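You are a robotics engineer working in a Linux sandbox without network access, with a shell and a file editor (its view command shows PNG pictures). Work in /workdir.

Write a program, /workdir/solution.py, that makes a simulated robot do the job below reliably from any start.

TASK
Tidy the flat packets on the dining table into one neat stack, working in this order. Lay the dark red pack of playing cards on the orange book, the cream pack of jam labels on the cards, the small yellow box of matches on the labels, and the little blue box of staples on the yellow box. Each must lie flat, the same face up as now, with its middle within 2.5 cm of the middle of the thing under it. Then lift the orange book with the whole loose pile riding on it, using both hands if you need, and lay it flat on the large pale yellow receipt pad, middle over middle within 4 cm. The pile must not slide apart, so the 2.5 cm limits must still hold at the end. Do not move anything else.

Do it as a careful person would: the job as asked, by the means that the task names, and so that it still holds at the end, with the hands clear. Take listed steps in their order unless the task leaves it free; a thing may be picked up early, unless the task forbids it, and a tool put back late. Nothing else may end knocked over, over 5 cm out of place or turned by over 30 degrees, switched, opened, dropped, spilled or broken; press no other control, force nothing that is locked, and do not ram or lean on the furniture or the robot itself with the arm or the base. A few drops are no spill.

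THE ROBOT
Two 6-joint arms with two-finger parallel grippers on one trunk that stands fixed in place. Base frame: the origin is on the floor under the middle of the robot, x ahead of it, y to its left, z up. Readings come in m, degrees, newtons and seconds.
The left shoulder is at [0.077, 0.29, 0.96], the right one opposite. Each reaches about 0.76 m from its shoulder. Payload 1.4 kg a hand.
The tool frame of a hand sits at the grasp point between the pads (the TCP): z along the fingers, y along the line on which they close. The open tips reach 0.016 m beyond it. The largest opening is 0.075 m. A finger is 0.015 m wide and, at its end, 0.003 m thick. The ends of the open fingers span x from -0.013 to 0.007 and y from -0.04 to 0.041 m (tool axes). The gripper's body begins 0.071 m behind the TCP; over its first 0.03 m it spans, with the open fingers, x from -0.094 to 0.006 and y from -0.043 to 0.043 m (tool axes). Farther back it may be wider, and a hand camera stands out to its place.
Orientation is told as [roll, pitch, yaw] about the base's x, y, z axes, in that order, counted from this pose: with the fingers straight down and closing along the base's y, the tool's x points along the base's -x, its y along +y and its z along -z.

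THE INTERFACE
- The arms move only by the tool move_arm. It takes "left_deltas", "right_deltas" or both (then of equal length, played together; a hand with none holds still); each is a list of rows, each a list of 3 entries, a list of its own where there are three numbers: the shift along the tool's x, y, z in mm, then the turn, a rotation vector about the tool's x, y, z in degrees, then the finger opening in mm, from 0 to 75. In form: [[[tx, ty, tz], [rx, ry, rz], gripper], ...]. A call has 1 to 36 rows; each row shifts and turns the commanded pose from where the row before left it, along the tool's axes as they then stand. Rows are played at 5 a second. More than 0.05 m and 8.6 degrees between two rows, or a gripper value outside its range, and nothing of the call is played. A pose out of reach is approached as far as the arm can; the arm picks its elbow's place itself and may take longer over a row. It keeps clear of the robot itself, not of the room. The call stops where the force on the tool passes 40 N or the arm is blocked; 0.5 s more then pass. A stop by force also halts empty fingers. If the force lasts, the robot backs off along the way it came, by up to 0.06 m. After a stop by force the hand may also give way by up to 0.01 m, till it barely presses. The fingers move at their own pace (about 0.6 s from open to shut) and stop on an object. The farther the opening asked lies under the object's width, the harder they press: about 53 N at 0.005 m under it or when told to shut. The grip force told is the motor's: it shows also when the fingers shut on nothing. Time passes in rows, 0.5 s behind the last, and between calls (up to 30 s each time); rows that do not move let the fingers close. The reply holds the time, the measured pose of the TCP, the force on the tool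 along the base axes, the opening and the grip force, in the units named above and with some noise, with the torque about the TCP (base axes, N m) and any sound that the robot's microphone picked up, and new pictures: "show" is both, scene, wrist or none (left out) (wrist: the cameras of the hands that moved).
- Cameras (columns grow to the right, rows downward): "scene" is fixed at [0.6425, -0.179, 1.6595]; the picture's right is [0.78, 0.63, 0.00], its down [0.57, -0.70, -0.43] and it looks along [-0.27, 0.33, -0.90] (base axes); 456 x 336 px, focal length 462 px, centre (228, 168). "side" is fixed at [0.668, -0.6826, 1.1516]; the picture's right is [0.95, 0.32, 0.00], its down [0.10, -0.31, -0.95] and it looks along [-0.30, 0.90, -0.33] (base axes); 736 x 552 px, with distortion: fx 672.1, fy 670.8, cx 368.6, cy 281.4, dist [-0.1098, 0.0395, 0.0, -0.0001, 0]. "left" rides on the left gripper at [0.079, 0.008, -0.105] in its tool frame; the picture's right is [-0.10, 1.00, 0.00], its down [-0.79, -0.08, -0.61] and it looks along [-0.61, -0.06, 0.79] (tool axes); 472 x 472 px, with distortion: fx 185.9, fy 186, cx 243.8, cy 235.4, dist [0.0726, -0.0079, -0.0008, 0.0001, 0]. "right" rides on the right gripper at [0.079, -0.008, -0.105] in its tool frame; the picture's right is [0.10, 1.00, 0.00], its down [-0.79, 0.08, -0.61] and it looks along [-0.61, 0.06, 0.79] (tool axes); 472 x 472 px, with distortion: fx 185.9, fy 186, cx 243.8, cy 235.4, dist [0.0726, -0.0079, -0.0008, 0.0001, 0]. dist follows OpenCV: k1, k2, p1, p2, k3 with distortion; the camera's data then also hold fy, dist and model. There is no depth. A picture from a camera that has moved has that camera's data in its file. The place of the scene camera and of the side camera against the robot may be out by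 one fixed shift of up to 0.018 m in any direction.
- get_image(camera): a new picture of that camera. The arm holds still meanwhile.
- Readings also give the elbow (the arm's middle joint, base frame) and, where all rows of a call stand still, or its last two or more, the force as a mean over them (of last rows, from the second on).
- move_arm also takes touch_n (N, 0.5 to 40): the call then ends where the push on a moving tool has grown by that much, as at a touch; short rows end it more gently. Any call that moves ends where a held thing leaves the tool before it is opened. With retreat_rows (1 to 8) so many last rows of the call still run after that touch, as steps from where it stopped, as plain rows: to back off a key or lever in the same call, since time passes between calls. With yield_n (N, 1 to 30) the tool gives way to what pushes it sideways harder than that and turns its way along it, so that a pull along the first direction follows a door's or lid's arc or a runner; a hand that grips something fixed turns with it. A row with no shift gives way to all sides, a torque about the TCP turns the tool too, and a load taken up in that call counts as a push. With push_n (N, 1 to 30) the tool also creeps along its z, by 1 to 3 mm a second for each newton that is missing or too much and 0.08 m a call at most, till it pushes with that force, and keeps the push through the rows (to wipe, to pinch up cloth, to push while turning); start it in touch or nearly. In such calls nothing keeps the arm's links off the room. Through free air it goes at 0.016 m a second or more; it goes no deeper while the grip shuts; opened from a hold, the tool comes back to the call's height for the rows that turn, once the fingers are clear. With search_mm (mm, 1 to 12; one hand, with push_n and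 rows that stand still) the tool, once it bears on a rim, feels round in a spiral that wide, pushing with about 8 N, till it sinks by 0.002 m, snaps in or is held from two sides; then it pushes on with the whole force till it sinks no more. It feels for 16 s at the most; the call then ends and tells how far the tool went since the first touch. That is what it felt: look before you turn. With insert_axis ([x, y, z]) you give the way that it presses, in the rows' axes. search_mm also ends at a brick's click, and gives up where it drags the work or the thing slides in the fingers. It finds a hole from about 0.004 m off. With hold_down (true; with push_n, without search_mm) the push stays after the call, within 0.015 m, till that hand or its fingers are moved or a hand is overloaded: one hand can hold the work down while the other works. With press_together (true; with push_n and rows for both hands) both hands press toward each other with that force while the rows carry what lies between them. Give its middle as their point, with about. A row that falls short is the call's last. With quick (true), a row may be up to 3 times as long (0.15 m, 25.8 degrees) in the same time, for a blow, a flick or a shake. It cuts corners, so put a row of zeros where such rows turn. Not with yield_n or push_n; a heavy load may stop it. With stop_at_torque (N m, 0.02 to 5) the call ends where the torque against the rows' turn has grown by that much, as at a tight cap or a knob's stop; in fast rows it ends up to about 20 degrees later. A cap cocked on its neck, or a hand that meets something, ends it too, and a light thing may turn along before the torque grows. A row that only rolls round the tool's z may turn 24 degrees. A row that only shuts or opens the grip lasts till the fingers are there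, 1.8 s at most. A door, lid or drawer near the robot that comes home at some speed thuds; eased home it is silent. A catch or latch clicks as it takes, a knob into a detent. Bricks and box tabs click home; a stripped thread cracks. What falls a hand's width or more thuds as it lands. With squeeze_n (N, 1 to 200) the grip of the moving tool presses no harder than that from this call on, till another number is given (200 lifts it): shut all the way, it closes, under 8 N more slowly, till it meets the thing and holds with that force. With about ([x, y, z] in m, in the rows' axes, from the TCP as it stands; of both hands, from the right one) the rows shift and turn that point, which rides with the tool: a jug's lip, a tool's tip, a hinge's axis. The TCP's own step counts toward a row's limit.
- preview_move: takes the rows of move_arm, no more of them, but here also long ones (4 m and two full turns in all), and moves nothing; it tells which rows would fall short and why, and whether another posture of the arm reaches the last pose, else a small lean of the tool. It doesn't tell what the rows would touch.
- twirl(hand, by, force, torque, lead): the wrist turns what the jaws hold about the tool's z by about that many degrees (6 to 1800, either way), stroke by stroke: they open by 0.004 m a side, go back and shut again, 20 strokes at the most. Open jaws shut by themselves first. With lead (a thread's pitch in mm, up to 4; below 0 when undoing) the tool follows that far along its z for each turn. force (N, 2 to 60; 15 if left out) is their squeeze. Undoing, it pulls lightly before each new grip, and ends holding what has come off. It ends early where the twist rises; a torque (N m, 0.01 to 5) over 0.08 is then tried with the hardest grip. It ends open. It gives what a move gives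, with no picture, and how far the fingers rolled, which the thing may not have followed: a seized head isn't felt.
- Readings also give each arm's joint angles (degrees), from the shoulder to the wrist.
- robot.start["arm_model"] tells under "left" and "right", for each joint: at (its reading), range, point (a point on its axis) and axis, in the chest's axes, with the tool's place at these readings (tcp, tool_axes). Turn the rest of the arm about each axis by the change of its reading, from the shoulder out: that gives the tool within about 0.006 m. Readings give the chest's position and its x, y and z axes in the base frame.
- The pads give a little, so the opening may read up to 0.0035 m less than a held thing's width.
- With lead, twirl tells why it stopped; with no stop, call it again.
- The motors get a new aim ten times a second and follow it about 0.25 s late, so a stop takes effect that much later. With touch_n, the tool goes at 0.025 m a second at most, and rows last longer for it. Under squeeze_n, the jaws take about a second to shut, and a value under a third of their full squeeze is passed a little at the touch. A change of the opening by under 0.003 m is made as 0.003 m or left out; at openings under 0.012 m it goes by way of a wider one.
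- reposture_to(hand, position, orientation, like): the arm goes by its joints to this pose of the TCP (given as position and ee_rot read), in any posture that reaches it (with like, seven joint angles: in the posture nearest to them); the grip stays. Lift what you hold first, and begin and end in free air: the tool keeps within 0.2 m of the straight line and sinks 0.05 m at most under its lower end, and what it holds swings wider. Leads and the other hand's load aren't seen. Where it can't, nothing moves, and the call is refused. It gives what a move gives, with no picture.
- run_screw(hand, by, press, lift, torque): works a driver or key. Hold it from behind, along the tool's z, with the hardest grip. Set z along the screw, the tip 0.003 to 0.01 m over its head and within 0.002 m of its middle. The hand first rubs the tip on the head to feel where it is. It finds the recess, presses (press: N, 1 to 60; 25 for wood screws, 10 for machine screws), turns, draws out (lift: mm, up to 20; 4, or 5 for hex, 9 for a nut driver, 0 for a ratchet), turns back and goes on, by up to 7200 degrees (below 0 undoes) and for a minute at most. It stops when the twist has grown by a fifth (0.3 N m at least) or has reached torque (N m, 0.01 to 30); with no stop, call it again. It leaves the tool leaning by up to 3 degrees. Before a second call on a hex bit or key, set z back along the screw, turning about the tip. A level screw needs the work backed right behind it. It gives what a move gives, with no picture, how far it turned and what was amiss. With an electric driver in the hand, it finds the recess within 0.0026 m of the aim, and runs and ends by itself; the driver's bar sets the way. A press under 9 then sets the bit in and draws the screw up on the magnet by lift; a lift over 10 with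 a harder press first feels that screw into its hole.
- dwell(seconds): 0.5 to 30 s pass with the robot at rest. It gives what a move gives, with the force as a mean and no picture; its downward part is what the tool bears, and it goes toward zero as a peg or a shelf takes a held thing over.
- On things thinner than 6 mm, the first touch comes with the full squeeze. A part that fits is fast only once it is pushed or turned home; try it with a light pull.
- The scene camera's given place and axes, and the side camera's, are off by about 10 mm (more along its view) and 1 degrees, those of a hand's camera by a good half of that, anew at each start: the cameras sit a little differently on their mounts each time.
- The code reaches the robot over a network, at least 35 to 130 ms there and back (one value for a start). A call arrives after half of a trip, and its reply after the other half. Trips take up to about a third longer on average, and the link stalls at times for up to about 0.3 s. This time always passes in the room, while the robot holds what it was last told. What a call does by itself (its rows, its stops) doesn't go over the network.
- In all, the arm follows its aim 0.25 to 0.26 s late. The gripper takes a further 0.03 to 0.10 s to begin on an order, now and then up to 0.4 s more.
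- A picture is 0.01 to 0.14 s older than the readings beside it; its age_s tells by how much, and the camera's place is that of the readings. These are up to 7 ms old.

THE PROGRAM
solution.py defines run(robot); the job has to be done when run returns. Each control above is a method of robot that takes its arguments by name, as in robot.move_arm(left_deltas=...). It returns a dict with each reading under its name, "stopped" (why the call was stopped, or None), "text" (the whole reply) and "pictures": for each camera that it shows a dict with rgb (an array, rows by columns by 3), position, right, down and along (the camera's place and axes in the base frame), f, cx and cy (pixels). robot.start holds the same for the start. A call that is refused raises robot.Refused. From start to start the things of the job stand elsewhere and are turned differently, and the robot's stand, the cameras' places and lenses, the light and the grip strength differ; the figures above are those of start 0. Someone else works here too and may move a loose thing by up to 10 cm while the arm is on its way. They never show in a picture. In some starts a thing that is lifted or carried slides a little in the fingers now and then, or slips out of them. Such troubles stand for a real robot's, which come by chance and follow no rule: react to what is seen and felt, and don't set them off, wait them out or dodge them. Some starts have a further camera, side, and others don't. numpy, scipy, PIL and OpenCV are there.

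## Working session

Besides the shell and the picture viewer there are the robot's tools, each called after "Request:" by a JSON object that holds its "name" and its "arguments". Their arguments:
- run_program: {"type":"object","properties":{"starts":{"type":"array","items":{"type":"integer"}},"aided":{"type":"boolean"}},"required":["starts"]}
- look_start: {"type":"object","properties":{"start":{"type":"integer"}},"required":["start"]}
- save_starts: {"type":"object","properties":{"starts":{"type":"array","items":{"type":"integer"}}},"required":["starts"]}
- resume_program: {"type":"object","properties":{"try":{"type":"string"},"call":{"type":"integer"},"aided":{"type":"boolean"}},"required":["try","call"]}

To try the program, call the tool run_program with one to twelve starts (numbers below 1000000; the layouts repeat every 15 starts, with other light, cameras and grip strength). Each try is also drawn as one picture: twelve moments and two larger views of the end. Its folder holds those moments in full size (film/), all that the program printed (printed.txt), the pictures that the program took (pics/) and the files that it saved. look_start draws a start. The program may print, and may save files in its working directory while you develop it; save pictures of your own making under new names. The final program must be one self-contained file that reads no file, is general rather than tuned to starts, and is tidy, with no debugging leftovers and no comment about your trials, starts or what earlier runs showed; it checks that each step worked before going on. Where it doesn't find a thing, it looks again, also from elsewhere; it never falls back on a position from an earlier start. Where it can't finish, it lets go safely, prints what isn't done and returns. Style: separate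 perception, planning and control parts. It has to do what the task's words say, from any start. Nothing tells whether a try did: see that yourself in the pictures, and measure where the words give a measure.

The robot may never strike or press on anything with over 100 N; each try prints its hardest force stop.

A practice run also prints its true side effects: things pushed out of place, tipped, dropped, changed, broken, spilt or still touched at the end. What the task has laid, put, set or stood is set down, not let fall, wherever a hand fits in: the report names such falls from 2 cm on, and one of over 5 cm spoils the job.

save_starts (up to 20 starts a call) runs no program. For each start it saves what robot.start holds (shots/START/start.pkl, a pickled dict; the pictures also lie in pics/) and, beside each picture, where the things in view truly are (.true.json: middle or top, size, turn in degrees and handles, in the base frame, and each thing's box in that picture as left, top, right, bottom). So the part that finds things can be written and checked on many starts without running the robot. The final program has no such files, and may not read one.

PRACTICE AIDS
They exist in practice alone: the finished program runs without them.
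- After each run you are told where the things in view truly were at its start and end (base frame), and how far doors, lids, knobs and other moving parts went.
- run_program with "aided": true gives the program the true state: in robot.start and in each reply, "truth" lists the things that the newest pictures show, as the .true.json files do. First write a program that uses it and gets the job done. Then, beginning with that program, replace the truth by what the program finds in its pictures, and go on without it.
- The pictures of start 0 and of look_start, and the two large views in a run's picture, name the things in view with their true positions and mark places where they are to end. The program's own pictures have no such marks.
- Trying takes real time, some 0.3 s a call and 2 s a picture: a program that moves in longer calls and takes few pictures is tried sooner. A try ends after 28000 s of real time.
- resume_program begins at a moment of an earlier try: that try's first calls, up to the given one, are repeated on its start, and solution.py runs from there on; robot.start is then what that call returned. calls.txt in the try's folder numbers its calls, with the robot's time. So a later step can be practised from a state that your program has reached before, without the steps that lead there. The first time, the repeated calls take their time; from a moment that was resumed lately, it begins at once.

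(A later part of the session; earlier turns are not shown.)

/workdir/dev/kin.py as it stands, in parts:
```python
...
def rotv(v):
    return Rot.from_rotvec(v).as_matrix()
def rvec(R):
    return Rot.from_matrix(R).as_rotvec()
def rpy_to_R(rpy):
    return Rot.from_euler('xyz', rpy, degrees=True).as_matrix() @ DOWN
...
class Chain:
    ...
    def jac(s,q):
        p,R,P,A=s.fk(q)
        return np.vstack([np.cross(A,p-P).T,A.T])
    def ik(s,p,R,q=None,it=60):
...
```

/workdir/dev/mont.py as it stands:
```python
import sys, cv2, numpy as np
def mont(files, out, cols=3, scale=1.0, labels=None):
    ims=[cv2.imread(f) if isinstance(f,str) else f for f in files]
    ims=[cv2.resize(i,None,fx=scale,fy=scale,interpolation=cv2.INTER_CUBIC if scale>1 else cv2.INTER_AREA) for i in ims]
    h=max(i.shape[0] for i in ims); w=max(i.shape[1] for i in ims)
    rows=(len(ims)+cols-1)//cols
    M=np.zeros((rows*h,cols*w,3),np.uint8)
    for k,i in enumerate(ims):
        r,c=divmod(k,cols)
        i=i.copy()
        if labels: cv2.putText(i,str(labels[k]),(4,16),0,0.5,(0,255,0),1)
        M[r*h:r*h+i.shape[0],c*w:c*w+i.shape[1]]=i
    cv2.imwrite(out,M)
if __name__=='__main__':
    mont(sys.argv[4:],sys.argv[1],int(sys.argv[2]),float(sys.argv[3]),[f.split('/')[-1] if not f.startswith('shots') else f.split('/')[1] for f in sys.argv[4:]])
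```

Request:
{"name": "run_program", "arguments": {"starts": [0], "aided": true}}

```text
start 0: the program ran to its end; ended at 31 s after 27 calls; force stops 0; side effects: cookery book confitures is still touched; cookery book confitures doesn't lie flat; picture: runs/003_start0/film.png
truly, at the start (base frame, m): pack of playing cards middle [0.426, 0.174, 0.758], turned 180.0 degrees; confitures cookery book middle [0.57, -0.04, 0.808], turned 90.0 degrees; pack of jam labels middle [0.386, -0.152, 0.754], turned -128.0 degrees; box of matches middle [0.387, 0.074, 0.76], turned -95.0 degrees; box of staples middle [0.406, -0.01, 0.757], turned -61.0 degrees; pad of rent receipts middle [0.64, 0.18, 0.829], turned 180.0 degrees; pains cookery book middle [0.57, -0.01, 0.77], turned 90.0 degrees; conserves cookery book middle [0.64, 0.18, 0.803], turned 92.0 degrees; red display book cover middle [0.63, 0.206, 0.782], turned to -0.0 degrees (shut 0.0, open 170.0); red display book middle [0.63, 0.198, 0.765], turned -90.0 degrees; black lead middle [0.578, -0.328, 0.752]
truly, at the end (base frame, m): pack of playing cards middle [0.426, 0.174, 0.758], turned 180.0 degrees; confitures cookery book middle [0.563, -0.04, 0.825], turned -159.0 degrees; pack of jam labels middle [0.386, -0.152, 0.754], turned -128.0 degrees; box of matches middle [0.387, 0.074, 0.76], turned -95.0 degrees; box of staples middle [0.406, -0.01, 0.757], turned -61.0 degrees; pad of rent receipts middle [0.64, 0.18, 0.829], turned 180.0 degrees; pains cookery book middle [0.57, -0.01, 0.77], turned -138.0 degrees; black lead middle [0.578, -0.328, 0.752]; conserves cookery book middle [0.64, 0.18, 0.803], turned 92.0 degrees; red display book middle [0.63, 0.198,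 0.765], turned -90.0 degrees; red display book cover middle [0.63, 0.206, 0.782], turned to -0.0 degrees (shut 0.0, open 170.0); laptop lid middle [0.63, -0.442, 0.776], turned to -0.0 degrees (shut 0.0, open 130.0); black laptop middle [0.63, -0.448, 0.76], turned -7.0 degrees
truly, parts that move: red display book cover turns from 0 (shut) to 170 (open) degrees: -0 at the start, -0 to -0 on the way, -0 at the end; laptop lid turns from 0 (shut) to 130 (open) degrees: -0 at the start, -0 to -0 on the way, -0 at the end
 [0.75, 0.79]
     lift pad of ren [0.64, 0.18, 0.829] 180.0 0 [0.823, 0.835]
     lift conserves  [0.64, 0.18, 0.803] 92.0 90 [0.783, 0.823]
lift         t=19.9 r p=[ 0.5402 -0.1071  0.8202] err=[ -3.2  -1.3 -23. ] rot=[-0.8  1.8 -0.7] F=[2.8, 0.3, -8.0] M=[-0.06, -0.24, 0.01] open=0.0359 gf=53.1 q=[2.8, 69.7, 0.0, 96.7, -73.1, 25.5, 88.4] stop=None
     lift confitures [0.567, -0.04, 0.811] -93.0 90 [0.79, 0.832]
     lift pains cook [0.57, -0.01, 0.77] -141.0 90 [0.75, 0.79]
     lift pad of ren [0.64, 0.18, 0.829] 180.0 0 [0.823, 0.835]
     lift conserves  [0.64, 0.18, 0.803] 92.0 90 [0.783, 0.823]
lift         t=21.5 r p=[ 0.5385 -0.1072  0.8262] err=[ -4.9  -1.4 -32. ] rot=[-1.   4.1 -1.1] F=[3.2, 0.2, -9.9] M=[-0.18, -0.12, -0.02] open=0.0359 gf=52.2 q=[2.8, 67.4, 0.0, 98.7, -70.6, 26.0, 88.3] stop=None
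     lift confitures [0.565, -0.04, 0.815] -135.0 88 [0.79, 0.84]
     lift pains cook [0.57, -0.01, 0.77] -140.0 90 [0.75, 0.79]
     lift pad of ren [0.64, 0.18, 0.829] 180.0 0 [0.823, 0.835]
     lift conserves  [0.64, 0.18, 0.803] 92.0 90 [0.783, 0.823]
lift         t=23.1 r p=[ 0.5367 -0.1074  0.8321] err=[ -6.7  -1.6 -41.1] rot=[-1.1  6.4 -1.2] F=[3.1, 0.6, -11.1] M=[-0.32, 0.03, -0.03] open=0.0359 gf=52.7 q=[2.8, 65.3, 0.0, 100.2, -67.5, 26.1, 88.3] stop=None
     lift confitures [0.563, -0.04, 0.82] -152.0 85 [0.79, 0.849]
     lift pains cook [0.57, -0.01, 0.77] -136.0 90 [0.75, 0.79]
     lift pad of ren [0.64, 0.18, 0.829] 180.0 0 [0.823, 0.835]
     lift conserves  [0.64, 0.18, 0.803] 92.0 90 [0.783, 0.823]
lift         t=24.7 r p=[ 0.5375 -0.1071  0.8395] err=[ -5.9  -1.3 -48.7] rot=[-1.3  8.7 -1.6] F=[4.5, -1.1, -11.8] M=[-0.49, 0.12, 0.02] open=0.0359 gf=53.1 q=[2.9, 63.0, 0.0, 101.3, -64.1, 26.6, 88.3] stop=None
     lift confitures [0.564, -0.04, 0.825] -159.0 83 [0.791, 0.859]
     lift pains cook [0.57, -0.01, 0.77] -138.0 90 [0.75, 0.79]
     lift pad of ren [0.64, 0.18, 0.829] 180.0 0 [0.823, 0.835]
     lift conserves  [0.64, 0.18, 0.803] 92.0 90 [0.783, 0.823]
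dwell        t=30.4 r p=[ 0.5374 -0.107   0.8397] err=[ -6.   -1.2 -48.5] rot=[-1.3  8.7 -1.6] F=[2.9, 0.1, -12.1] M=[-0.46, 0.15, 0.0] open=0.0359 gf=53.1 q=[2.9, 63.0, 0.0, 101.3, -64.1, 26.6, 88.3] stop=None
     dwell confitures [0.563, -0.04, 0.825] -159.0 83 [0.791, 0.859]
     dwell pains cook [0.57, -0.01, 0.77] -138.0 90 [0.75, 0.79]
     dwell pad of ren [0.64, 0.18, 0.829] 180.0 0 [0.823, 0.835]
     dwell conserves  [0.64, 0.18, 0.803] 92.0 90 [0.783, 0.823]
```

```bash
cd /workdir; grep -v 'pad of\|conserves\|pains' runs/003_start0/printed.txt | cut -c1-230; ls runs/003_start0/pics | grep png | tr '\n' ' '; P=runs/003_start0/pics; S=($(ls $P/*_side.png)); R=($(ls $P/*_right.png)); python3 dev/mont.py dev/m.png 3 0.8 ${S[2]} ${S[4]} ${S[-1]} ${R[2]} ${R[3]} ${R[-1]}
```

```text
w1           t=1.8 r p=[ 0.4517 -0.1989  0.948 ] err=[ 1.7  1.1 -2. ] rot=[-0.3  0.8 -0. ] F=[-0.2, 1.1, -0.5] M=[-0.04, 0.01, -0.09] open=0.0751 gf=0.0 q=[13.3, 4.9, 0.0, 112.8, 23.3, 85.8, -5.2] stop=None
w2           t=4.7 r p=[ 0.5224 -0.1614  0.8901] err=[1.5 0.1 2.1] rot=[-0.3 -0.1 -0.2] F=[-4.8, 0.3, 3.4] M=[-0.04, 0.04, -0.06] open=0.0751 gf=0.1 q=[-4.2, 55.8, 0.0, 107.2, -72.1, 18.0, 89.1] stop=None
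     w2 confitures [0.57, -0.04, 0.808] 90.0 90 [0.79, 0.826]
w3           t=7.0 r p=[ 0.5217 -0.161   0.8178] err=[0.8 0.5 9.8] rot=[-0.1 -0.5  0. ] F=[-7.3, 0.6, 8.4] M=[0.0, 0.05, -0.05] open=0.0599 gf=0.0 q=[-4.1, 70.2, 0.0, 100.4, -81.1, 17.9, 89.9] stop=None
     w3 confitures [0.57, -0.04, 0.808] 90.0 90 [0.79, 0.826]
     w3b confitures [0.57, -0.04, 0.808] 90.0 90 [0.79, 0.826]
w3c          t=10.5 r p=[ 0.5218 -0.161   0.8178] err=[0.9 0.5 9.8] rot=[-0.1 -0.5  0. ] F=[-5.9, 1.4, 7.0] M=[0.02, 0.04, -0.04] open=0.0599 gf=0.0 q=[-4.1, 70.2, 0.0, 100.4, -81.1, 17.9, 89.9] stop=None
in           t=13.3 r p=[ 0.5452 -0.1092  0.8099] err=[ 1.8 -3.4 11.7] rot=[ 0.3 -1.4  0.3] F=[-3.7, -2.2, 4.7] M=[-0.1, 0.04, 0.04] open=0.0597 gf=0.1 q=[2.5, 74.7, 0.0, 91.5, -78.3, 24.1, 90.7] stop=None
     in confitures [0.57, -0.04, 0.808] 90.0 90 [0.79, 0.826]
shut         t=14.9 r p=[ 0.5456 -0.1079  0.8117] err=[ 2.2 -2.1 13.5] rot=[1.3 1.  0.5] F=[-3.8, -1.6, 6.0] M=[-0.12, 0.35, -0.11] open=0.0359 gf=53.2 q=[2.6, 74.8, 0.0, 91.2, -78.1, 24.1, 93.3] stop=None
     shut confitures [0.57, -0.04, 0.808] 82.0 90 [0.79, 0.826]
lift         t=16.6 r p=[ 0.5447 -0.1081  0.8132] err=[ 1.3 -2.3 -0. ] rot=[1.2 1.4 0.2] F=[3.6, -1.3, -2.9] M=[0.41, 0.09, 0.16] open=0.0359 gf=52.8 q=[2.6, 74.1, 0.0, 92.1, -77.7, 24.4, 92.9] stop=None
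     lift confitures [0.569, -0.04, 0.808] -69.0 90 [0.79, 0.826]
lift         t=18.2 r p=[ 0.5421 -0.1076  0.8163] err=[ -1.3  -1.8 -11.9] rot=[ 0.2  1.6 -0.4] F=[3.7, -0.9, -5.4] M=[0.32, -0.11, 0.06] open=0.0359 gf=53.4 q=[2.7, 71.8, 0.0, 94.8, -75.6, 25.1, 90.6] stop=None
     lift confitures [0.568, -0.04, 0.809] -91.0 90 [0.79, 0.829]
lift         t=19.9 r p=[ 0.5402 -0.1071  0.8202] err=[ -3.2  -1.3 -23. ] rot=[-0.8  1.8 -0.7] F=[2.8, 0.3, -8.0] M=[-0.06, -0.24, 0.01] open=0.0359 gf=53.1 q=[2.8, 69.7, 0.0, 96.7, -73.1, 25.5, 88.4] stop=None
     lift confitures [0.567, -0.04, 0.811] -93.0 90 [0.79, 0.832]
lift         t=21.5 r p=[ 0.5385 -0.1072  0.8262] err=[ -4.9  -1.4 -32. ] rot=[-1.   4.1 -1.1] F=[3.2, 0.2, -9.9] M=[-0.18, -0.12, -0.02] open=0.0359 gf=52.2 q=[2.8, 67.4, 0.0, 98.7, -70.6, 26.0, 88.3] stop=None
     lift confitures [0.565, -0.04, 0.815] -135.0 88 [0.79, 0.84]
lift         t=23.1 r p=[ 0.5367 -0.1074  0.8321] err=[ -6.7  -1.6 -41.1] rot=[-1.1  6.4 -1.2] F=[3.1, 0.6, -11.1] M=[-0.32, 0.03, -0.03] open=0.0359 gf=52.7 q=[2.8, 65.3, 0.0, 100.2, -67.5, 26.1, 88.3] stop=None
     lift confitures [0.563, -0.04, 0.82] -152.0 85 [0.79, 0.849]
lift         t=24.7 r p=[ 0.5375 -0.1071  0.8395] err=[ -5.9  -1.3 -48.7] rot=[-1.3  8.7 -1.6] F=[4.5, -1.1, -11.8] M=[-0.49, 0.12, 0.02] open=0.0359 gf=53.1 q=[2.9, 63.0, 0.0, 101.3, -64.1, 26.6, 88.3] stop=None
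     lift confitures [0.564, -0.04, 0.825] -159.0 83 [0.791, 0.859]
dwell        t=30.4 r p=[ 0.5374 -0.107   0.8397] err=[ -6.   -1.2 -48.5] rot=[-1.3  8.7 -1.6] F=[2.9, 0.1, -12.1] M=[-0.46, 0.15, 0.0] open=0.0359 gf=53.1 q=[2.9, 63.0, 0.0, 101.3, -64.1, 26.6, 88.3] stop=None
     dwell confitures [0.563, -0.04, 0.825] -159.0 83 [0.791, 0.859]
000_left.png 000_right.png 000_scene.png 000_side.png 002_right.png 003_side.png 004_right.png 006_side.png 008_side.png 010_right.png 012_side.png 013_right.png 014_side.png 016_side.png 018_side.png 021_side.png 023_side.png 025_side.png 028_side.png 031_side.png 032_right.png 
```

View /workdir/dev/m.png

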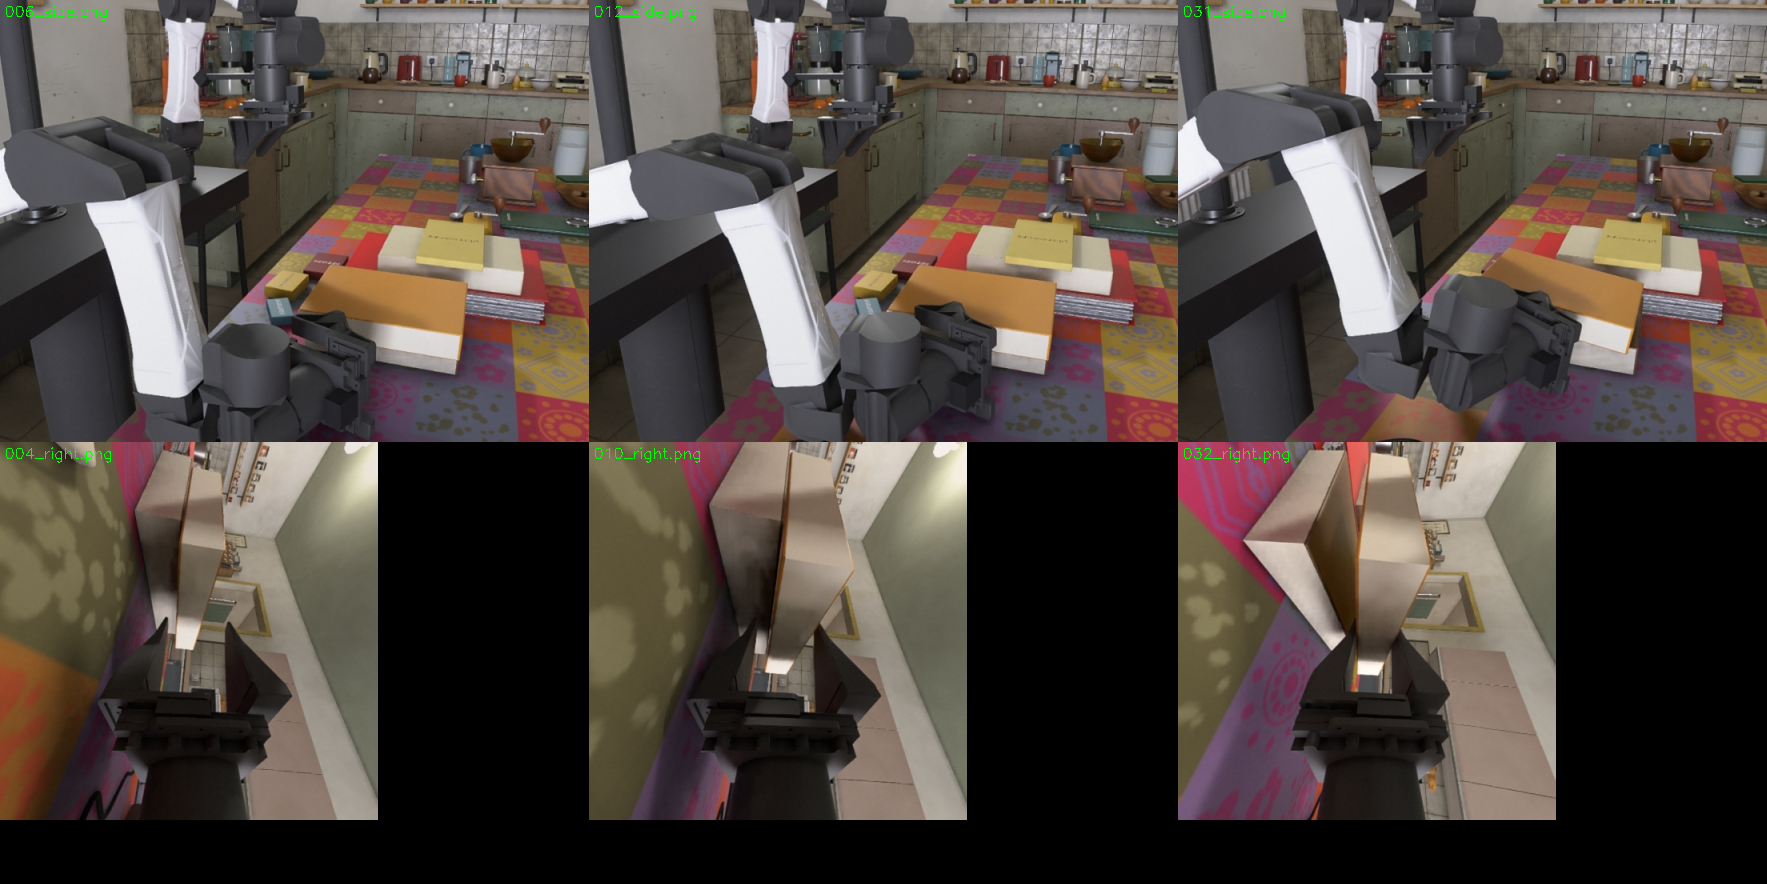

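```bash
cd /workdir; cat > dev/stiff.py <<'E'
import pickle,sys; sys.path.insert(0,'dev')
from kin import *
np.set_printoptions(precision=2,suppress=True,linewidth=200)
D=[];TT=[]
for run in sys.argv[1:]:
    r=pickle.load(open(run+'/rec.pkl','rb')); c=Chain(r[0][2],'right'); bad=False
    for n,k,o in r[1:]:
        if n!='move_arm' or 'right_deltas' not in k: continue
        if o['stopped']: break
        q=np.radians(o['right_joint angles'])[[0,1,3,4,5,6]]
        qm,ok1=c.ik(np.array(o['right_position']),rpy_to_R(o['right_ee_rot']),q)
        qc,ok=c.ik(*k['cmd']['right'],q)
        tau=c.jac(q).T@np.r_[o['right_ft_force'],o['right_moment']]
        D.append(q-qc);TT.append(tau)
        if run.endswith('3_start0'): print(k['tag'],np.degrees(q-qc),tau,np.degrees(qm-q))
D=np.array(D);TT=np.array(TT)
for j in range(6):
    k=D[:,j]@TT[:,j]/(D[:,j]@D[:,j]); print(j,k,np.std(TT[:,j]-k*D[:,j]),np.corrcoef(D[:,j],TT[:,j])[0,1])
E
python3 dev/stiff.py runs/002_start0 runs/003_start0
```

```text
w1 [ 0.11  1.02 -1.04  0.81  0.18  0.04] [ 0.36  0.21  0.18  0.07 -0.1   0.1 ] [ 0.06  0.1  -0.14  0.12  0.    0.03]
w2 [-0.06 -0.56  0.01  1.37  0.17 -0.81] [ 0.74 -1.09  0.37 -0.24 -0.77  0.17] [ 0.08  0.01 -0.06 -0.19  0.06  0.07]
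w3 [ 0.04 -1.79  0.87  0.37  0.06 -0.06] [ 1.24 -2.53  0.21 -0.65 -1.2   0.42] [ 0.02 -0.01  0.05  0.14  0.   -0.09]
w3c [ 0.04 -1.79  0.87  0.37  0.06 -0.06] [ 1.43 -2.13  0.15 -0.54 -0.99  0.36] [ 0.02 -0.    0.02  0.16  0.   -0.09]
in [-0.45 -1.27  0.19 -1.03 -0.83  0.7 ] [-0.32 -1.61 -0.15 -0.45 -0.6   0.21] [ 0.   -0.01  0.04  0.12  0.08 -0.12]
shut [-0.35 -1.17 -0.11 -0.83 -0.82  3.3 ] [-0.16 -1.92 -0.12 -0.28 -0.47  0.54] [ 0.05  0.03 -0.    0.12  0.06 -0.12]
lift [-0.34  1.06 -1.22 -1.3  -0.5   2.86] [-1.16  0.93 -0.07  0.39  0.48  0.11] [ 0.05  0.05  0.03 -0.02  0.05  0.11]
lift [-0.25  1.71 -0.4  -0.28  0.17  0.57] [-1.08  1.89  0.24  0.44  0.6  -0.21] [ 0.06  0.12 -0.11 -0.06  0.03  0.14]
lift [-0.15  2.48 -0.08  0.89  0.57 -1.6 ] [-0.39  3.12  0.89  0.59  0.54 -0.59] [ 0.06  0.02 -0.01 -0.06  0.04  0.07]
lift [-0.15  3.01  0.5   1.99  1.07 -1.69] [-0.54  4.09  1.35  0.91  0.74 -0.61] [ 0.09 -0.03  0.    0.22  0.03 -0.01]
lift [-0.15  3.68  0.78  3.53  1.17 -1.69] [-0.34  4.81  1.81  1.18  0.84 -0.57] [ 0.08 -0.02  0.01 -0.06  0.04  0.08]
lift [-0.05  4.1   0.85  5.24  1.67 -1.69] [-1.37  5.11  1.81  1.32  1.2  -0.57] [ 0.05  0.06 -0.14  0.11 -0.01  0.05]
0 53.14601523312038 0.40203251338531154 0.4031547751952816
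1 67.00435190983373 0.7280970951031495 0.9046329071620032
2 85.93099051165858 0.9651867270088816 0.6086108769928555
3 9.654110134190063 0.8291354140212374 0.05176000240361101
4 28.79305546201641 0.30413019689097864 0.5510780236832841
5 10.266245242686942 0.14342469717660147 0.6764124365323585
```

Request:
{"name": "save_starts", "arguments": {"starts": [20,21,22,23,24,25,26,27,28,29,30,31,32,33,34,35,36,37,38,39]}}

```text
shots/20: start.pkl, pics/000_scene.true.json, pics/000_right.true.json, pics/000_left.true.json, pics/000_side.true.json
shots/21: start.pkl, pics/000_scene.true.json, pics/000_right.true.json, pics/000_left.true.json, pics/000_side.true.json
shots/22: start.pkl, pics/000_scene.true.json, pics/000_right.true.json, pics/000_left.true.json, pics/000_side.true.json
shots/23: start.pkl, pics/000_scene.true.json, pics/000_right.true.json, pics/000_left.true.json, pics/000_side.true.json
shots/24: start.pkl, pics/000_scene.true.json, pics/000_right.true.json, pics/000_left.true.json, pics/000_side.true.json
shots/25: start.pkl, pics/000_scene.true.json, pics/000_right.true.json, pics/000_left.true.json, pics/000_side.true.json
shots/26: start.pkl, pics/000_scene.true.json, pics/000_right.true.json, pics/000_left.true.json, pics/000_side.true.json
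shots/27: start.pkl, pics/000_scene.true.json, pics/000_right.true.json, pics/000_left.true.json, pics/000_side.true.json
shots/28: start.pkl, pics/000_scene.true.json, pics/000_right.true.json, pics/000_left.true.json, pics/000_side.true.json
shots/29: start.pkl, pics/000_scene.true.json, pics/000_right.true.json, pics/000_left.true.json, pics/000_side.true.json
shots/30: start.pkl, pics/000_scene.true.json, pics/000_right.true.json, pics/000_left.true.json, pics/000_side.true.json
shots/31: start.pkl, pics/000_scene.true.json, pics/000_right.true.json, pics/000_left.true.json, pics/000_side.true.json
shots/32: start.pkl, pics/000_scene.true.json, pics/000_right.true.json, pics/000_left.true.json, pics/000_side.true.json
shots/33: start.pkl, pics/000_scene.true.json, pics/000_right.true.json, pics/000_left.true.json, pics/000_side.true.json
shots/34: start.pkl, pics/000_scene.true.json, pics/000_right.true.json, pics/000_left.true.json, pics/000_side.true.json
shots/35: start.pkl, pics/000_scene.true.json, pics/000_right.true.json, pics/000_left.true.json, pics/000_side.true.json
shots/36: start.pkl, pics/000_scene.true.json, pics/000_right.true.json, pics/000_left.true.json, pics/000_side.true.json
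shots/37: start.pkl, pics/000_scene.true.json, pics/000_right.true.json, pics/000_left.true.json, pics/000_side.true.json
shots/38: start.pkl, pics/000_scene.true.json, pics/000_right.true.json, pics/000_left.true.json, pics/000_side.true.json
shots/39: start.pkl, pics/000_scene.true.json, pics/000_right.true.json, pics/000_left.true.json, pics/000_side.true.json
```

Request:
{"name": "save_starts", "arguments": {"starts": [40,41,42,43,44,45,46,47,48,49,50,51,52,53,54,55,56,57,58,59]}}

```text
shots/40: start.pkl, pics/000_scene.true.json, pics/000_right.true.json, pics/000_left.true.json, pics/000_side.true.json
shots/41: start.pkl, pics/000_scene.true.json, pics/000_right.true.json, pics/000_left.true.json, pics/000_side.true.json
shots/42: start.pkl, pics/000_scene.true.json, pics/000_right.true.json, pics/000_left.true.json, pics/000_side.true.json
shots/43: start.pkl, pics/000_scene.true.json, pics/000_right.true.json, pics/000_left.true.json, pics/000_side.true.json
shots/44: start.pkl, pics/000_scene.true.json, pics/000_right.true.json, pics/000_left.true.json, pics/000_side.true.json
shots/45: start.pkl, pics/000_scene.true.json, pics/000_right.true.json, pics/000_left.true.json, pics/000_side.true.json
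shots/46: start.pkl, pics/000_scene.true.json, pics/000_right.true.json, pics/000_left.true.json, pics/000_side.true.json
shots/47: start.pkl, pics/000_scene.true.json, pics/000_right.true.json, pics/000_left.true.json, pics/000_side.true.json
shots/48: start.pkl, pics/000_scene.true.json, pics/000_right.true.json, pics/000_left.true.json, pics/000_side.true.json
shots/49: start.pkl, pics/000_scene.true.json, pics/000_right.true.json, pics/000_left.true.json, pics/000_side.true.json
shots/50: start.pkl, pics/000_scene.true.json, pics/000_right.true.json, pics/000_left.true.json, pics/000_side.true.json
shots/51: start.pkl, pics/000_scene.true.json, pics/000_right.true.json, pics/000_left.true.json, pics/000_side.true.json
shots/52: start.pkl, pics/000_scene.true.json, pics/000_right.true.json, pics/000_left.true.json, pics/000_side.true.json
shots/53: start.pkl, pics/000_scene.true.json, pics/000_right.true.json, pics/000_left.true.json, pics/000_side.true.json
shots/54: start.pkl, pics/000_scene.true.json, pics/000_right.true.json, pics/000_left.true.json, pics/000_side.true.json
shots/55: start.pkl, pics/000_scene.true.json, pics/000_right.true.json, pics/000_left.true.json, pics/000_side.true.json
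shots/56: start.pkl, pics/000_scene.true.json, pics/000_right.true.json, pics/000_left.true.json, pics/000_side.true.json
shots/57: start.pkl, pics/000_scene.true.json, pics/000_right.true.json, pics/000_left.true.json, pics/000_side.true.json
shots/58: start.pkl, pics/000_scene.true.json, pics/000_right.true.json, pics/000_left.true.json, pics/000_side.true.json
shots/59: start.pkl, pics/000_scene.true.json, pics/000_right.true.json, pics/000_left.true.json, pics/000_side.true.json
```

```bash
cd /workdir; cat > dev/data.py <<'E'
import pickle, json, glob, numpy as np
NAMES={'cards':'pack of playing cards','labels':'pack of jam labels','matches':'box of matches','staples':'box of staples','book':'confitures cookery book','pad':'pad of rent receipts','under':'pains cookery book','cons':'conserves cookery book','red':'red display book','laptop':'black laptop'}
def load(s):
    d=pickle.load(open(f'/workdir/shots/{s}/start.pkl','rb')); T={}
    for f in glob.glob(f'/workdir/shots/{s}/pics/*.true.json'):
        for t in json.load(open(f))['things']: T[t['name']]=t
    return d,{k:T[n] for k,n in NAMES.items() if n in T}
def proj(pic,P):
    P=np.asarray(P,float)-pic['position']
    x=P@pic['right'];y=P@pic['down'];z=P@pic['along']
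    x=x/z;y=y/z
    if 'dist' in pic:
        k1,k2,p1,p2,k3=pic['dist'];r2=x*x+y*y;g=1+k1*r2+k2*r2*r2+k3*r2**3
        x,y=x*g+2*p1*x*y+p2*(r2+2*x*x),y*g+p1*(r2+2*y*y)+2*p2*x*y
    return np.stack([pic['f']*x+pic['cx'],pic.get('fy',pic['f'])*y+pic['cy']],-1)
E
cat > dev/crops.py <<'E'
import sys; sys.path.insert(0,'dev')
from data import *; import cv2
cam=sys.argv[1]; rows=[]
starts=range(60); tiles=[]
for s in starts:
    d,T=load(s)
    if s<60 and 'side' not in d['pictures']: print('no side',s)
    pic=d['pictures'][cam]; row=[]
    for k in ('cards','labels','matches','staples'):
        u=proj(pic,T[k]['centre'])
        c=cv2.getRectSubPix(pic['rgb'],(56,56),tuple(map(float,u)))
        row.append(cv2.resize(c,None,fx=1.6,fy=1.6,interpolation=cv2.INTER_CUBIC)[...,::-1])
    t=np.hstack(row).copy(); cv2.putText(t,str(s),(2,12),0,0.45,(0,255,0),1); tiles.append(t)
cv2.imwrite('dev/m.png',np.vstack([np.hstack(tiles[i:i+5]) for i in range(0,60,5)]))
E
python3 dev/crops.py scene; python3 - <<'E'
import sys; sys.path.insert(0,'/workdir/dev')
from data import *
for s in range(0,60,4):
    d,T=load(s)
    print(s,[(c,d['pictures'][c]['f'],d['pictures'][c]['cx'],d['pictures'][c]['cy'],d['pictures'][c]['rgb'].shape[:2],list(np.round(d['pictures'][c].get('dist',[0])[:2],3))) for c in ('left','right','scene')])
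E
```

```text
0 [('left', 185.9, 243.8, 235.4, (472, 472), [np.float64(0.073), np.float64(-0.008)]), ('right', 185.9, 243.8, 235.4, (472, 472), [np.float64(0.073), np.float64(-0.008)]), ('scene', 461.6, 228.0, 168.0, (336, 456), [np.int64(0)])]
4 [('left', 185.9, 243.8, 235.4, (472, 472), [np.float64(0.073), np.float64(-0.008)]), ('right', 185.9, 243.8, 235.4, (472, 472), [np.float64(0.073), np.float64(-0.008)]), ('scene', 361.6, 228.0, 168.0, (336, 456), [np.int64(0)])]
8 [('left', 185.9, 243.8, 235.4, (472, 472), [np.float64(0.073), np.float64(-0.008)]), ('right', 185.9, 243.8, 235.4, (472, 472), [np.float64(0.073), np.float64(-0.008)]), ('scene', 363.9, 228.0, 168.0, (336, 456), [np.int64(0)])]
12 [('left', 185.9, 243.8, 235.4, (472, 472), [np.float64(0.073), np.float64(-0.008)]), ('right', 185.9, 243.8, 235.4, (472, 472), [np.float64(0.073), np.float64(-0.008)]), ('scene', 461.6, 228.0, 168.0, (336, 456), [np.int64(0)])]
16 [('left', 185.9, 243.8, 235.4, (472, 472), [np.float64(0.073), np.float64(-0.008)]), ('right', 185.9, 243.8, 235.4, (472, 472), [np.float64(0.073), np.float64(-0.008)]), ('scene', 395.3, 228.0, 168.0, (336, 456), [np.int64(0)])]
20 [('left', 185.9, 243.8, 235.4, (472, 472), [np.float64(0.073), np.float64(-0.008)]), ('right', 185.9, 243.8, 235.4, (472, 472), [np.float64(0.073), np.float64(-0.008)]), ('scene', 331.0, 228.0, 168.0, (336, 456), [np.int64(0)])]
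24 [('left', 185.9, 243.8, 235.4, (472, 472), [np.float64(0.073), np.float64(-0.008)]), ('right', 185.9, 243.8, 235.4, (472, 472), [np.float64(0.073), np.float64(-0.008)]), ('scene', 370.5, 228.0, 168.0, (336, 456), [np.int64(0)])]
28 [('left', 185.9, 243.8, 235.4, (472, 472), [np.float64(0.073), np.float64(-0.008)]), ('right', 185.9, 243.8, 235.4, (472, 472), [np.float64(0.073), np.float64(-0.008)]), ('scene', 461.6, 228.0, 168.0, (336, 456), [np.int64(0)])]
32 [('left', 185.9, 243.8, 235.4, (472, 472), [np.float64(0.073), np.float64(-0.008)]), ('right', 185.9, 243.8, 235.4, (472, 472), [np.float64(0.073), np.float64(-0.008)]), ('scene', 374.1, 228.0, 168.0, (336, 456), [np.int64(0)])]
36 [('left', 185.9, 243.8, 235.4, (472, 472), [np.float64(0.073), np.float64(-0.008)]), ('right', 185.9, 243.8, 235.4, (472, 472), [np.float64(0.073), np.float64(-0.008)]), ('scene', 348.7, 228.0, 168.0, (336, 456), [np.int64(0)])]
40 [('left', 185.9, 243.8, 235.4, (472, 472), [np.float64(0.073), np.float64(-0.008)]), ('right', 185.9, 243.8, 235.4, (472, 472), [np.float64(0.073), np.float64(-0.008)]), ('scene', 350.3, 228.0, 168.0, (336, 456), [np.int64(0)])]
44 [('left', 185.9, 243.8, 235.4, (472, 472), [np.float64(0.073), np.float64(-0.008)]), ('right', 185.9, 243.8, 235.4, (472, 472), [np.float64(0.073), np.float64(-0.008)]), ('scene', 461.6, 228.0, 168.0, (336, 456), [np.int64(0)])]
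48 [('left', 185.9, 243.8, 235.4, (472, 472), [np.float64(0.073), np.float64(-0.008)]), ('right', 185.9, 243.8, 235.4, (472, 472), [np.float64(0.073), np.float64(-0.008)]), ('scene', 364.1, 228.0, 168.0, (336, 456), [np.int64(0)])]
52 [('left', 185.9, 243.8, 235.4, (472, 472), [np.float64(0.073), np.float64(-0.008)]), ('right', 185.9, 243.8, 235.4, (472, 472), [np.float64(0.073), np.float64(-0.008)]), ('scene', 326.1, 228.0, 168.0, (336, 456), [np.int64(0)])]
56 [('left', 185.9, 243.8, 235.4, (472, 472), [np.float64(0.073), np.float64(-0.008)]), ('right', 185.9, 243.8, 235.4, (472, 472), [np.float64(0.073), np.float64(-0.008)]), ('scene', 377.0, 228.0, 168.0, (336, 456), [np.int64(0)])]
```

View /workdir/dev/m.png

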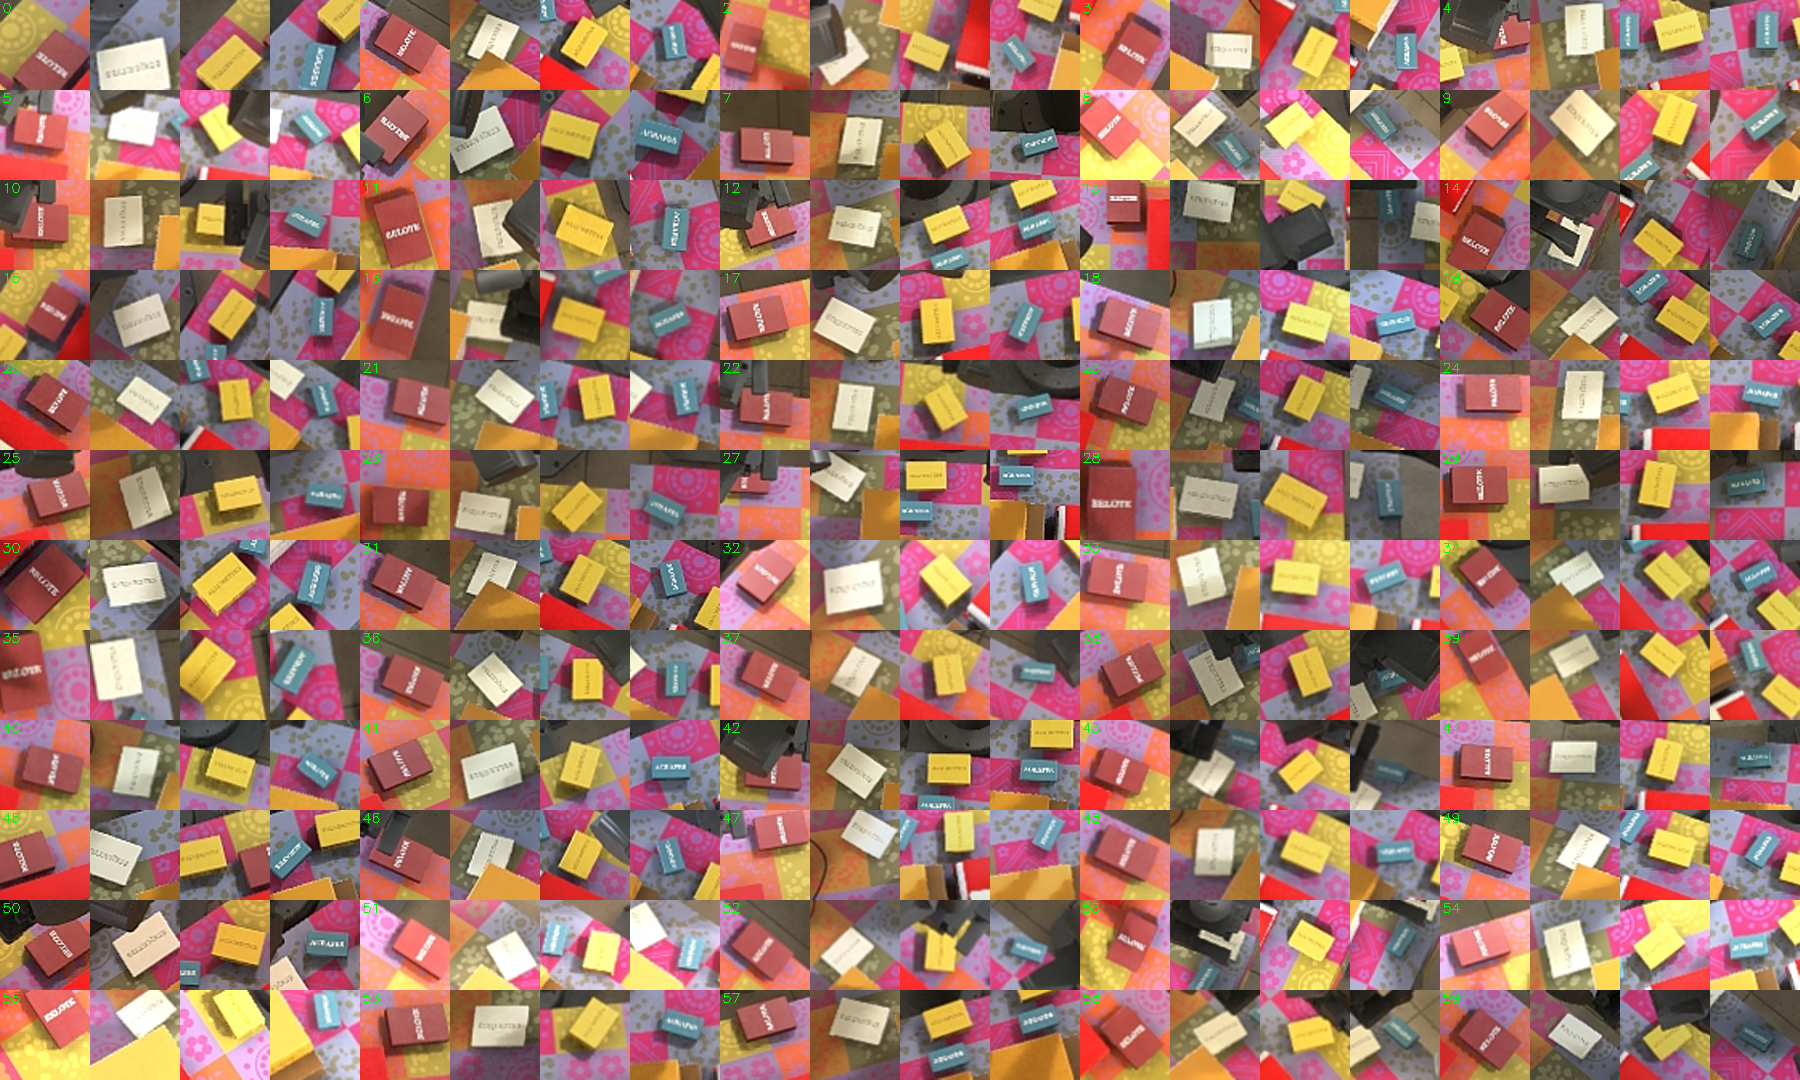

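```bash
cd /workdir; cat > dev/lines.py <<'E'
import sys; sys.path.insert(0,'/workdir/dev')
from data import *; from kin import *; import cv2, time
def undist(pic):
    K=np.array([[pic['f'],0,pic['cx']],[0,pic.get('fy',pic['f']),pic['cy']],[0,0,1.0]])
    if 'dist' not in pic: return pic['rgb'],K
    K2=K.copy(); K2[1,1]=K2[0,0]
    h,w=pic['rgb'].shape[:2]
    m1,m2=cv2.initUndistortRectifyMap(K,np.array(pic['dist'],float),None,K2,(w,h),cv2.CV_32FC1)
    return cv2.remap(pic['rgb'],m1,m2,cv2.INTER_CUBIC,borderMode=cv2.BORDER_REPLICATE),K2,(m1>1)&(m1<w-2)&(m2>1)&(m2<h-2)
def segments(img,valid):
    lab=cv2.cvtColor(img,cv2.COLOR_RGB2LAB); out=[]
    lsd=cv2.createLineSegmentDetector(cv2.LSD_REFINE_STD,0.8,0.6)
    for c,g in ((0,1.0),(1,2.0),(2,2.0)):
        ch=np.clip((lab[...,c].astype(np.float32)-128-(20 if c else 0))*g+128,0,255).astype(np.uint8)
        s=lsd.detect(ch)[0]
        if s is not None: out.append(s[:,0])
    s=np.vstack(out); L=np.hypot(s[:,0]-s[:,2],s[:,1]-s[:,3])
    h,w=valid.shape
    ok=L>14
    for t in (0.1,0.5,0.9):
        p=s[:,:2]*t+s[:,2:]*(1-t); ok&=valid[np.clip(p[:,1].astype(int),0,h-1),np.clip(p[:,0].astype(int),0,w-1)]
    return s[ok]
def level(pic,dbg=False):
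    img,K,valid=undist(pic)
    m=np.zeros(valid.shape,np.uint8)
    cv2.fillPoly(m,[np.array([[185,205],[215,205],[215,300],[280,300],[280,205],[315,205],[425,300],[425,370],[350,420],[350,472],[150,472],[150,420],[80,370],[80,300]])],1)
    valid=cv2.erode(valid.astype(np.uint8),np.ones((7,7)),borderValue=0).astype(bool)&(m==0)
    s=segments(img,valid)
    a=np.c_[(s[:,:2]-K[:2,2])/K[0,0],np.ones(len(s))]; b=np.c_[(s[:,2:]-K[:2,2])/K[0,0],np.ones(len(s))]
    a/=np.linalg.norm(a,axis=1)[:,None]; b/=np.linalg.norm(b,axis=1)[:,None]
    n=np.cross(a,b); n/=np.linalg.norm(n,axis=1)[:,None]
    mid=a+b; mid/=np.linalg.norm(mid,axis=1)[:,None]
    L=np.hypot(s[:,0]-s[:,2],s[:,1]-s[:,3])
    R0=np.column_stack([pic['right'],pic['down'],pic['along']]); U,_,V=np.linalg.svd(R0); R0=U@V
    n=n@R0.T; mid=mid@R0.T
    g=np.radians(np.arange(-9,9.1,1.5)); G=np.stack(np.meshgrid(g,g,g),-1).reshape(-1,3)
    Rs=Rot.from_rotvec(G).as_matrix()
    e=np.abs(np.einsum('gij,nj->gni',Rs,n)).min(2)
    sc=(np.exp(-0.5*(e/np.radians(1.2))**2)*L).sum(1)
    D=Rs[sc.argmax()]
    sig0=np.radians(0.15)+0.25/L
    for it in range(15):
        nw=n@D.T; mw=mid@D.T
        sinv=np.sqrt(np.maximum(1-mw**2,0.02))
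        ax=np.abs(nw/sinv).argmin(1); i=np.arange(len(n))
        r=nw[i,ax]/sinv[i,ax]; J=np.cross(nw,np.eye(3)[ax])/sinv[i,ax][:,None]
        sig=sig0+np.radians(1.0)*0.6**it
        w=1/sig**2/(1+(r/sig/1.5)**2)**2
        H=J.T@(J*w[:,None])+np.eye(3)/np.radians(4)**2
        D=rotv(np.linalg.solve(H,-J.T@(w*r)-rvec(D)/np.radians(4)**2))@D
    sd=np.degrees(np.sqrt(np.diag(np.linalg.inv(H))))
    if dbg:
        im=img[...,::-1].copy()
        for k in range(len(s)):
            col=[(0,0,255),(0,255,0),(255,0,0)][ax[k]] if abs(r[k])<2*sig[k] else (255,255,255)
            cv2.line(im,tuple(s[k,:2].astype(int)),tuple(s[k,2:].astype(int)),col,1)
        return D,sd,im
    return D,sd
if __name__=='__main__':
    np.set_printoptions(precision=2,suppress=True,linewidth=200)
    ims=[]
    for run in ('runs/002_start0','runs/003_start0'):
      r=pickle.load(open(run+'/rec.pkl','rb'))
      for n,k,o in r:
        for c,p in o.get('pictures',{}).items():
            if c in('left','right'):
                t=time.time(); D,sd,im=level(p,True); Rc=np.column_stack([p['right'],p['down'],p['along']])
                print(c,k.get('tag'),np.degrees(rvec(D)),sd,o.get(c+'_joint angles'),round(time.time()-t,2)); ims.append(im)
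    from mont import mont
    mont(ims[1:13:2]+ims[-2:],'dev/m.png',4)
E
python3 dev/lines.py
```

```text
right None [-0.89  0.35  3.25] [0.17 0.12 0.07] [29.3, 12.5, 0.0, 93.6, 73.6, 89.7, 29.2] 0.26
left None [-0.8  -1.84 -1.6 ] [0.11 0.09 0.06] [29.2, 12.5, 0.0, 93.6, 73.9, 89.7, 29.1] 0.12
right a [-1.19  0.98  3.29] [0.18 0.06 0.07] [21.6, 32.5, 0.0, 80.4, 67.0, 89.9, 21.7] 0.11
right b [-2.29  1.21  2.86] [0.11 0.12 0.08] [26.7, 15.7, 0.0, 122.6, 15.3, 102.7, 23.5] 0.1
right c [-2.42 -0.5   2.92] [0.09 0.15 0.07] [20.4, 15.1, 0.0, 122.6, 15.5, 75.0, -27.8] 0.1
right d [-2.39 -0.55  2.6 ] [0.1  0.12 0.07] [20.7, 18.7, 0.0, 128.9, 5.4, 75.1, -27.8] 0.1
right e [-2.45 -0.63  2.62] [0.12 0.12 0.09] [22.9, 6.5, 0.0, 114.9, 29.3, 86.3, -6.4] 0.13
right f [-2.44  0.27  2.69] [0.12 0.13 0.06] [25.6, 42.6, 0.0, 67.0, 36.8, 87.6, -3.7] 0.09
right g [-1.73  1.32  3.04] [0.11 0.14 0.09] [8.5, 12.7, 0.0, 111.8, 26.2, 93.9, 6.7] 0.09
right h [-1.77  0.89  3.04] [0.12 0.14 0.1 ] [8.5, 24.8, 0.0, 122.8, 2.0, 93.9, 6.8] 0.08
right  [-1.94  0.78  3.08] [0.12 0.18 0.15] None 0.08
left l1 [-0.39 -3.12 -1.68] [0.09 0.12 0.07] [12.6, 24.6, 0.0, 101.9, 45.8, 61.0, -75.3] 0.08
right None [-0.89  0.35  3.25] [0.17 0.12 0.07] [29.3, 12.5, 0.0, 93.6, 73.6, 89.7, 29.2] 0.17
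left None [-0.8  -1.84 -1.6 ] [0.11 0.09 0.06] [29.2, 12.5, 0.0, 93.6, 73.9, 89.7, 29.1] 0.12
right w2 [-0.78 -2.07 -0.05] [0.08 0.09 0.1 ] [-4.2, 55.8, 0.0, 107.2, -72.1, 18.0, 89.1] 0.1
right w3 [-0.94 -2.04 -0.09] [0.09 0.09 0.2 ] [-4.1, 70.2, 0.0, 100.4, -81.1, 17.9, 89.9] 0.08
right in [-1.19 -2.18 -0.17] [0.05 0.09 0.14] [2.5, 74.7, 0.0, 91.5, -78.3, 24.1, 90.7] 0.07
right shut [-0.99 -2.04 -0.13] [0.06 0.1  0.11] [2.6, 74.8, 0.0, 91.2, -78.1, 24.1, 93.3] 0.07
right  [-1.36 -1.63 -0.13] [0.08 0.12 0.09] None 0.09
```

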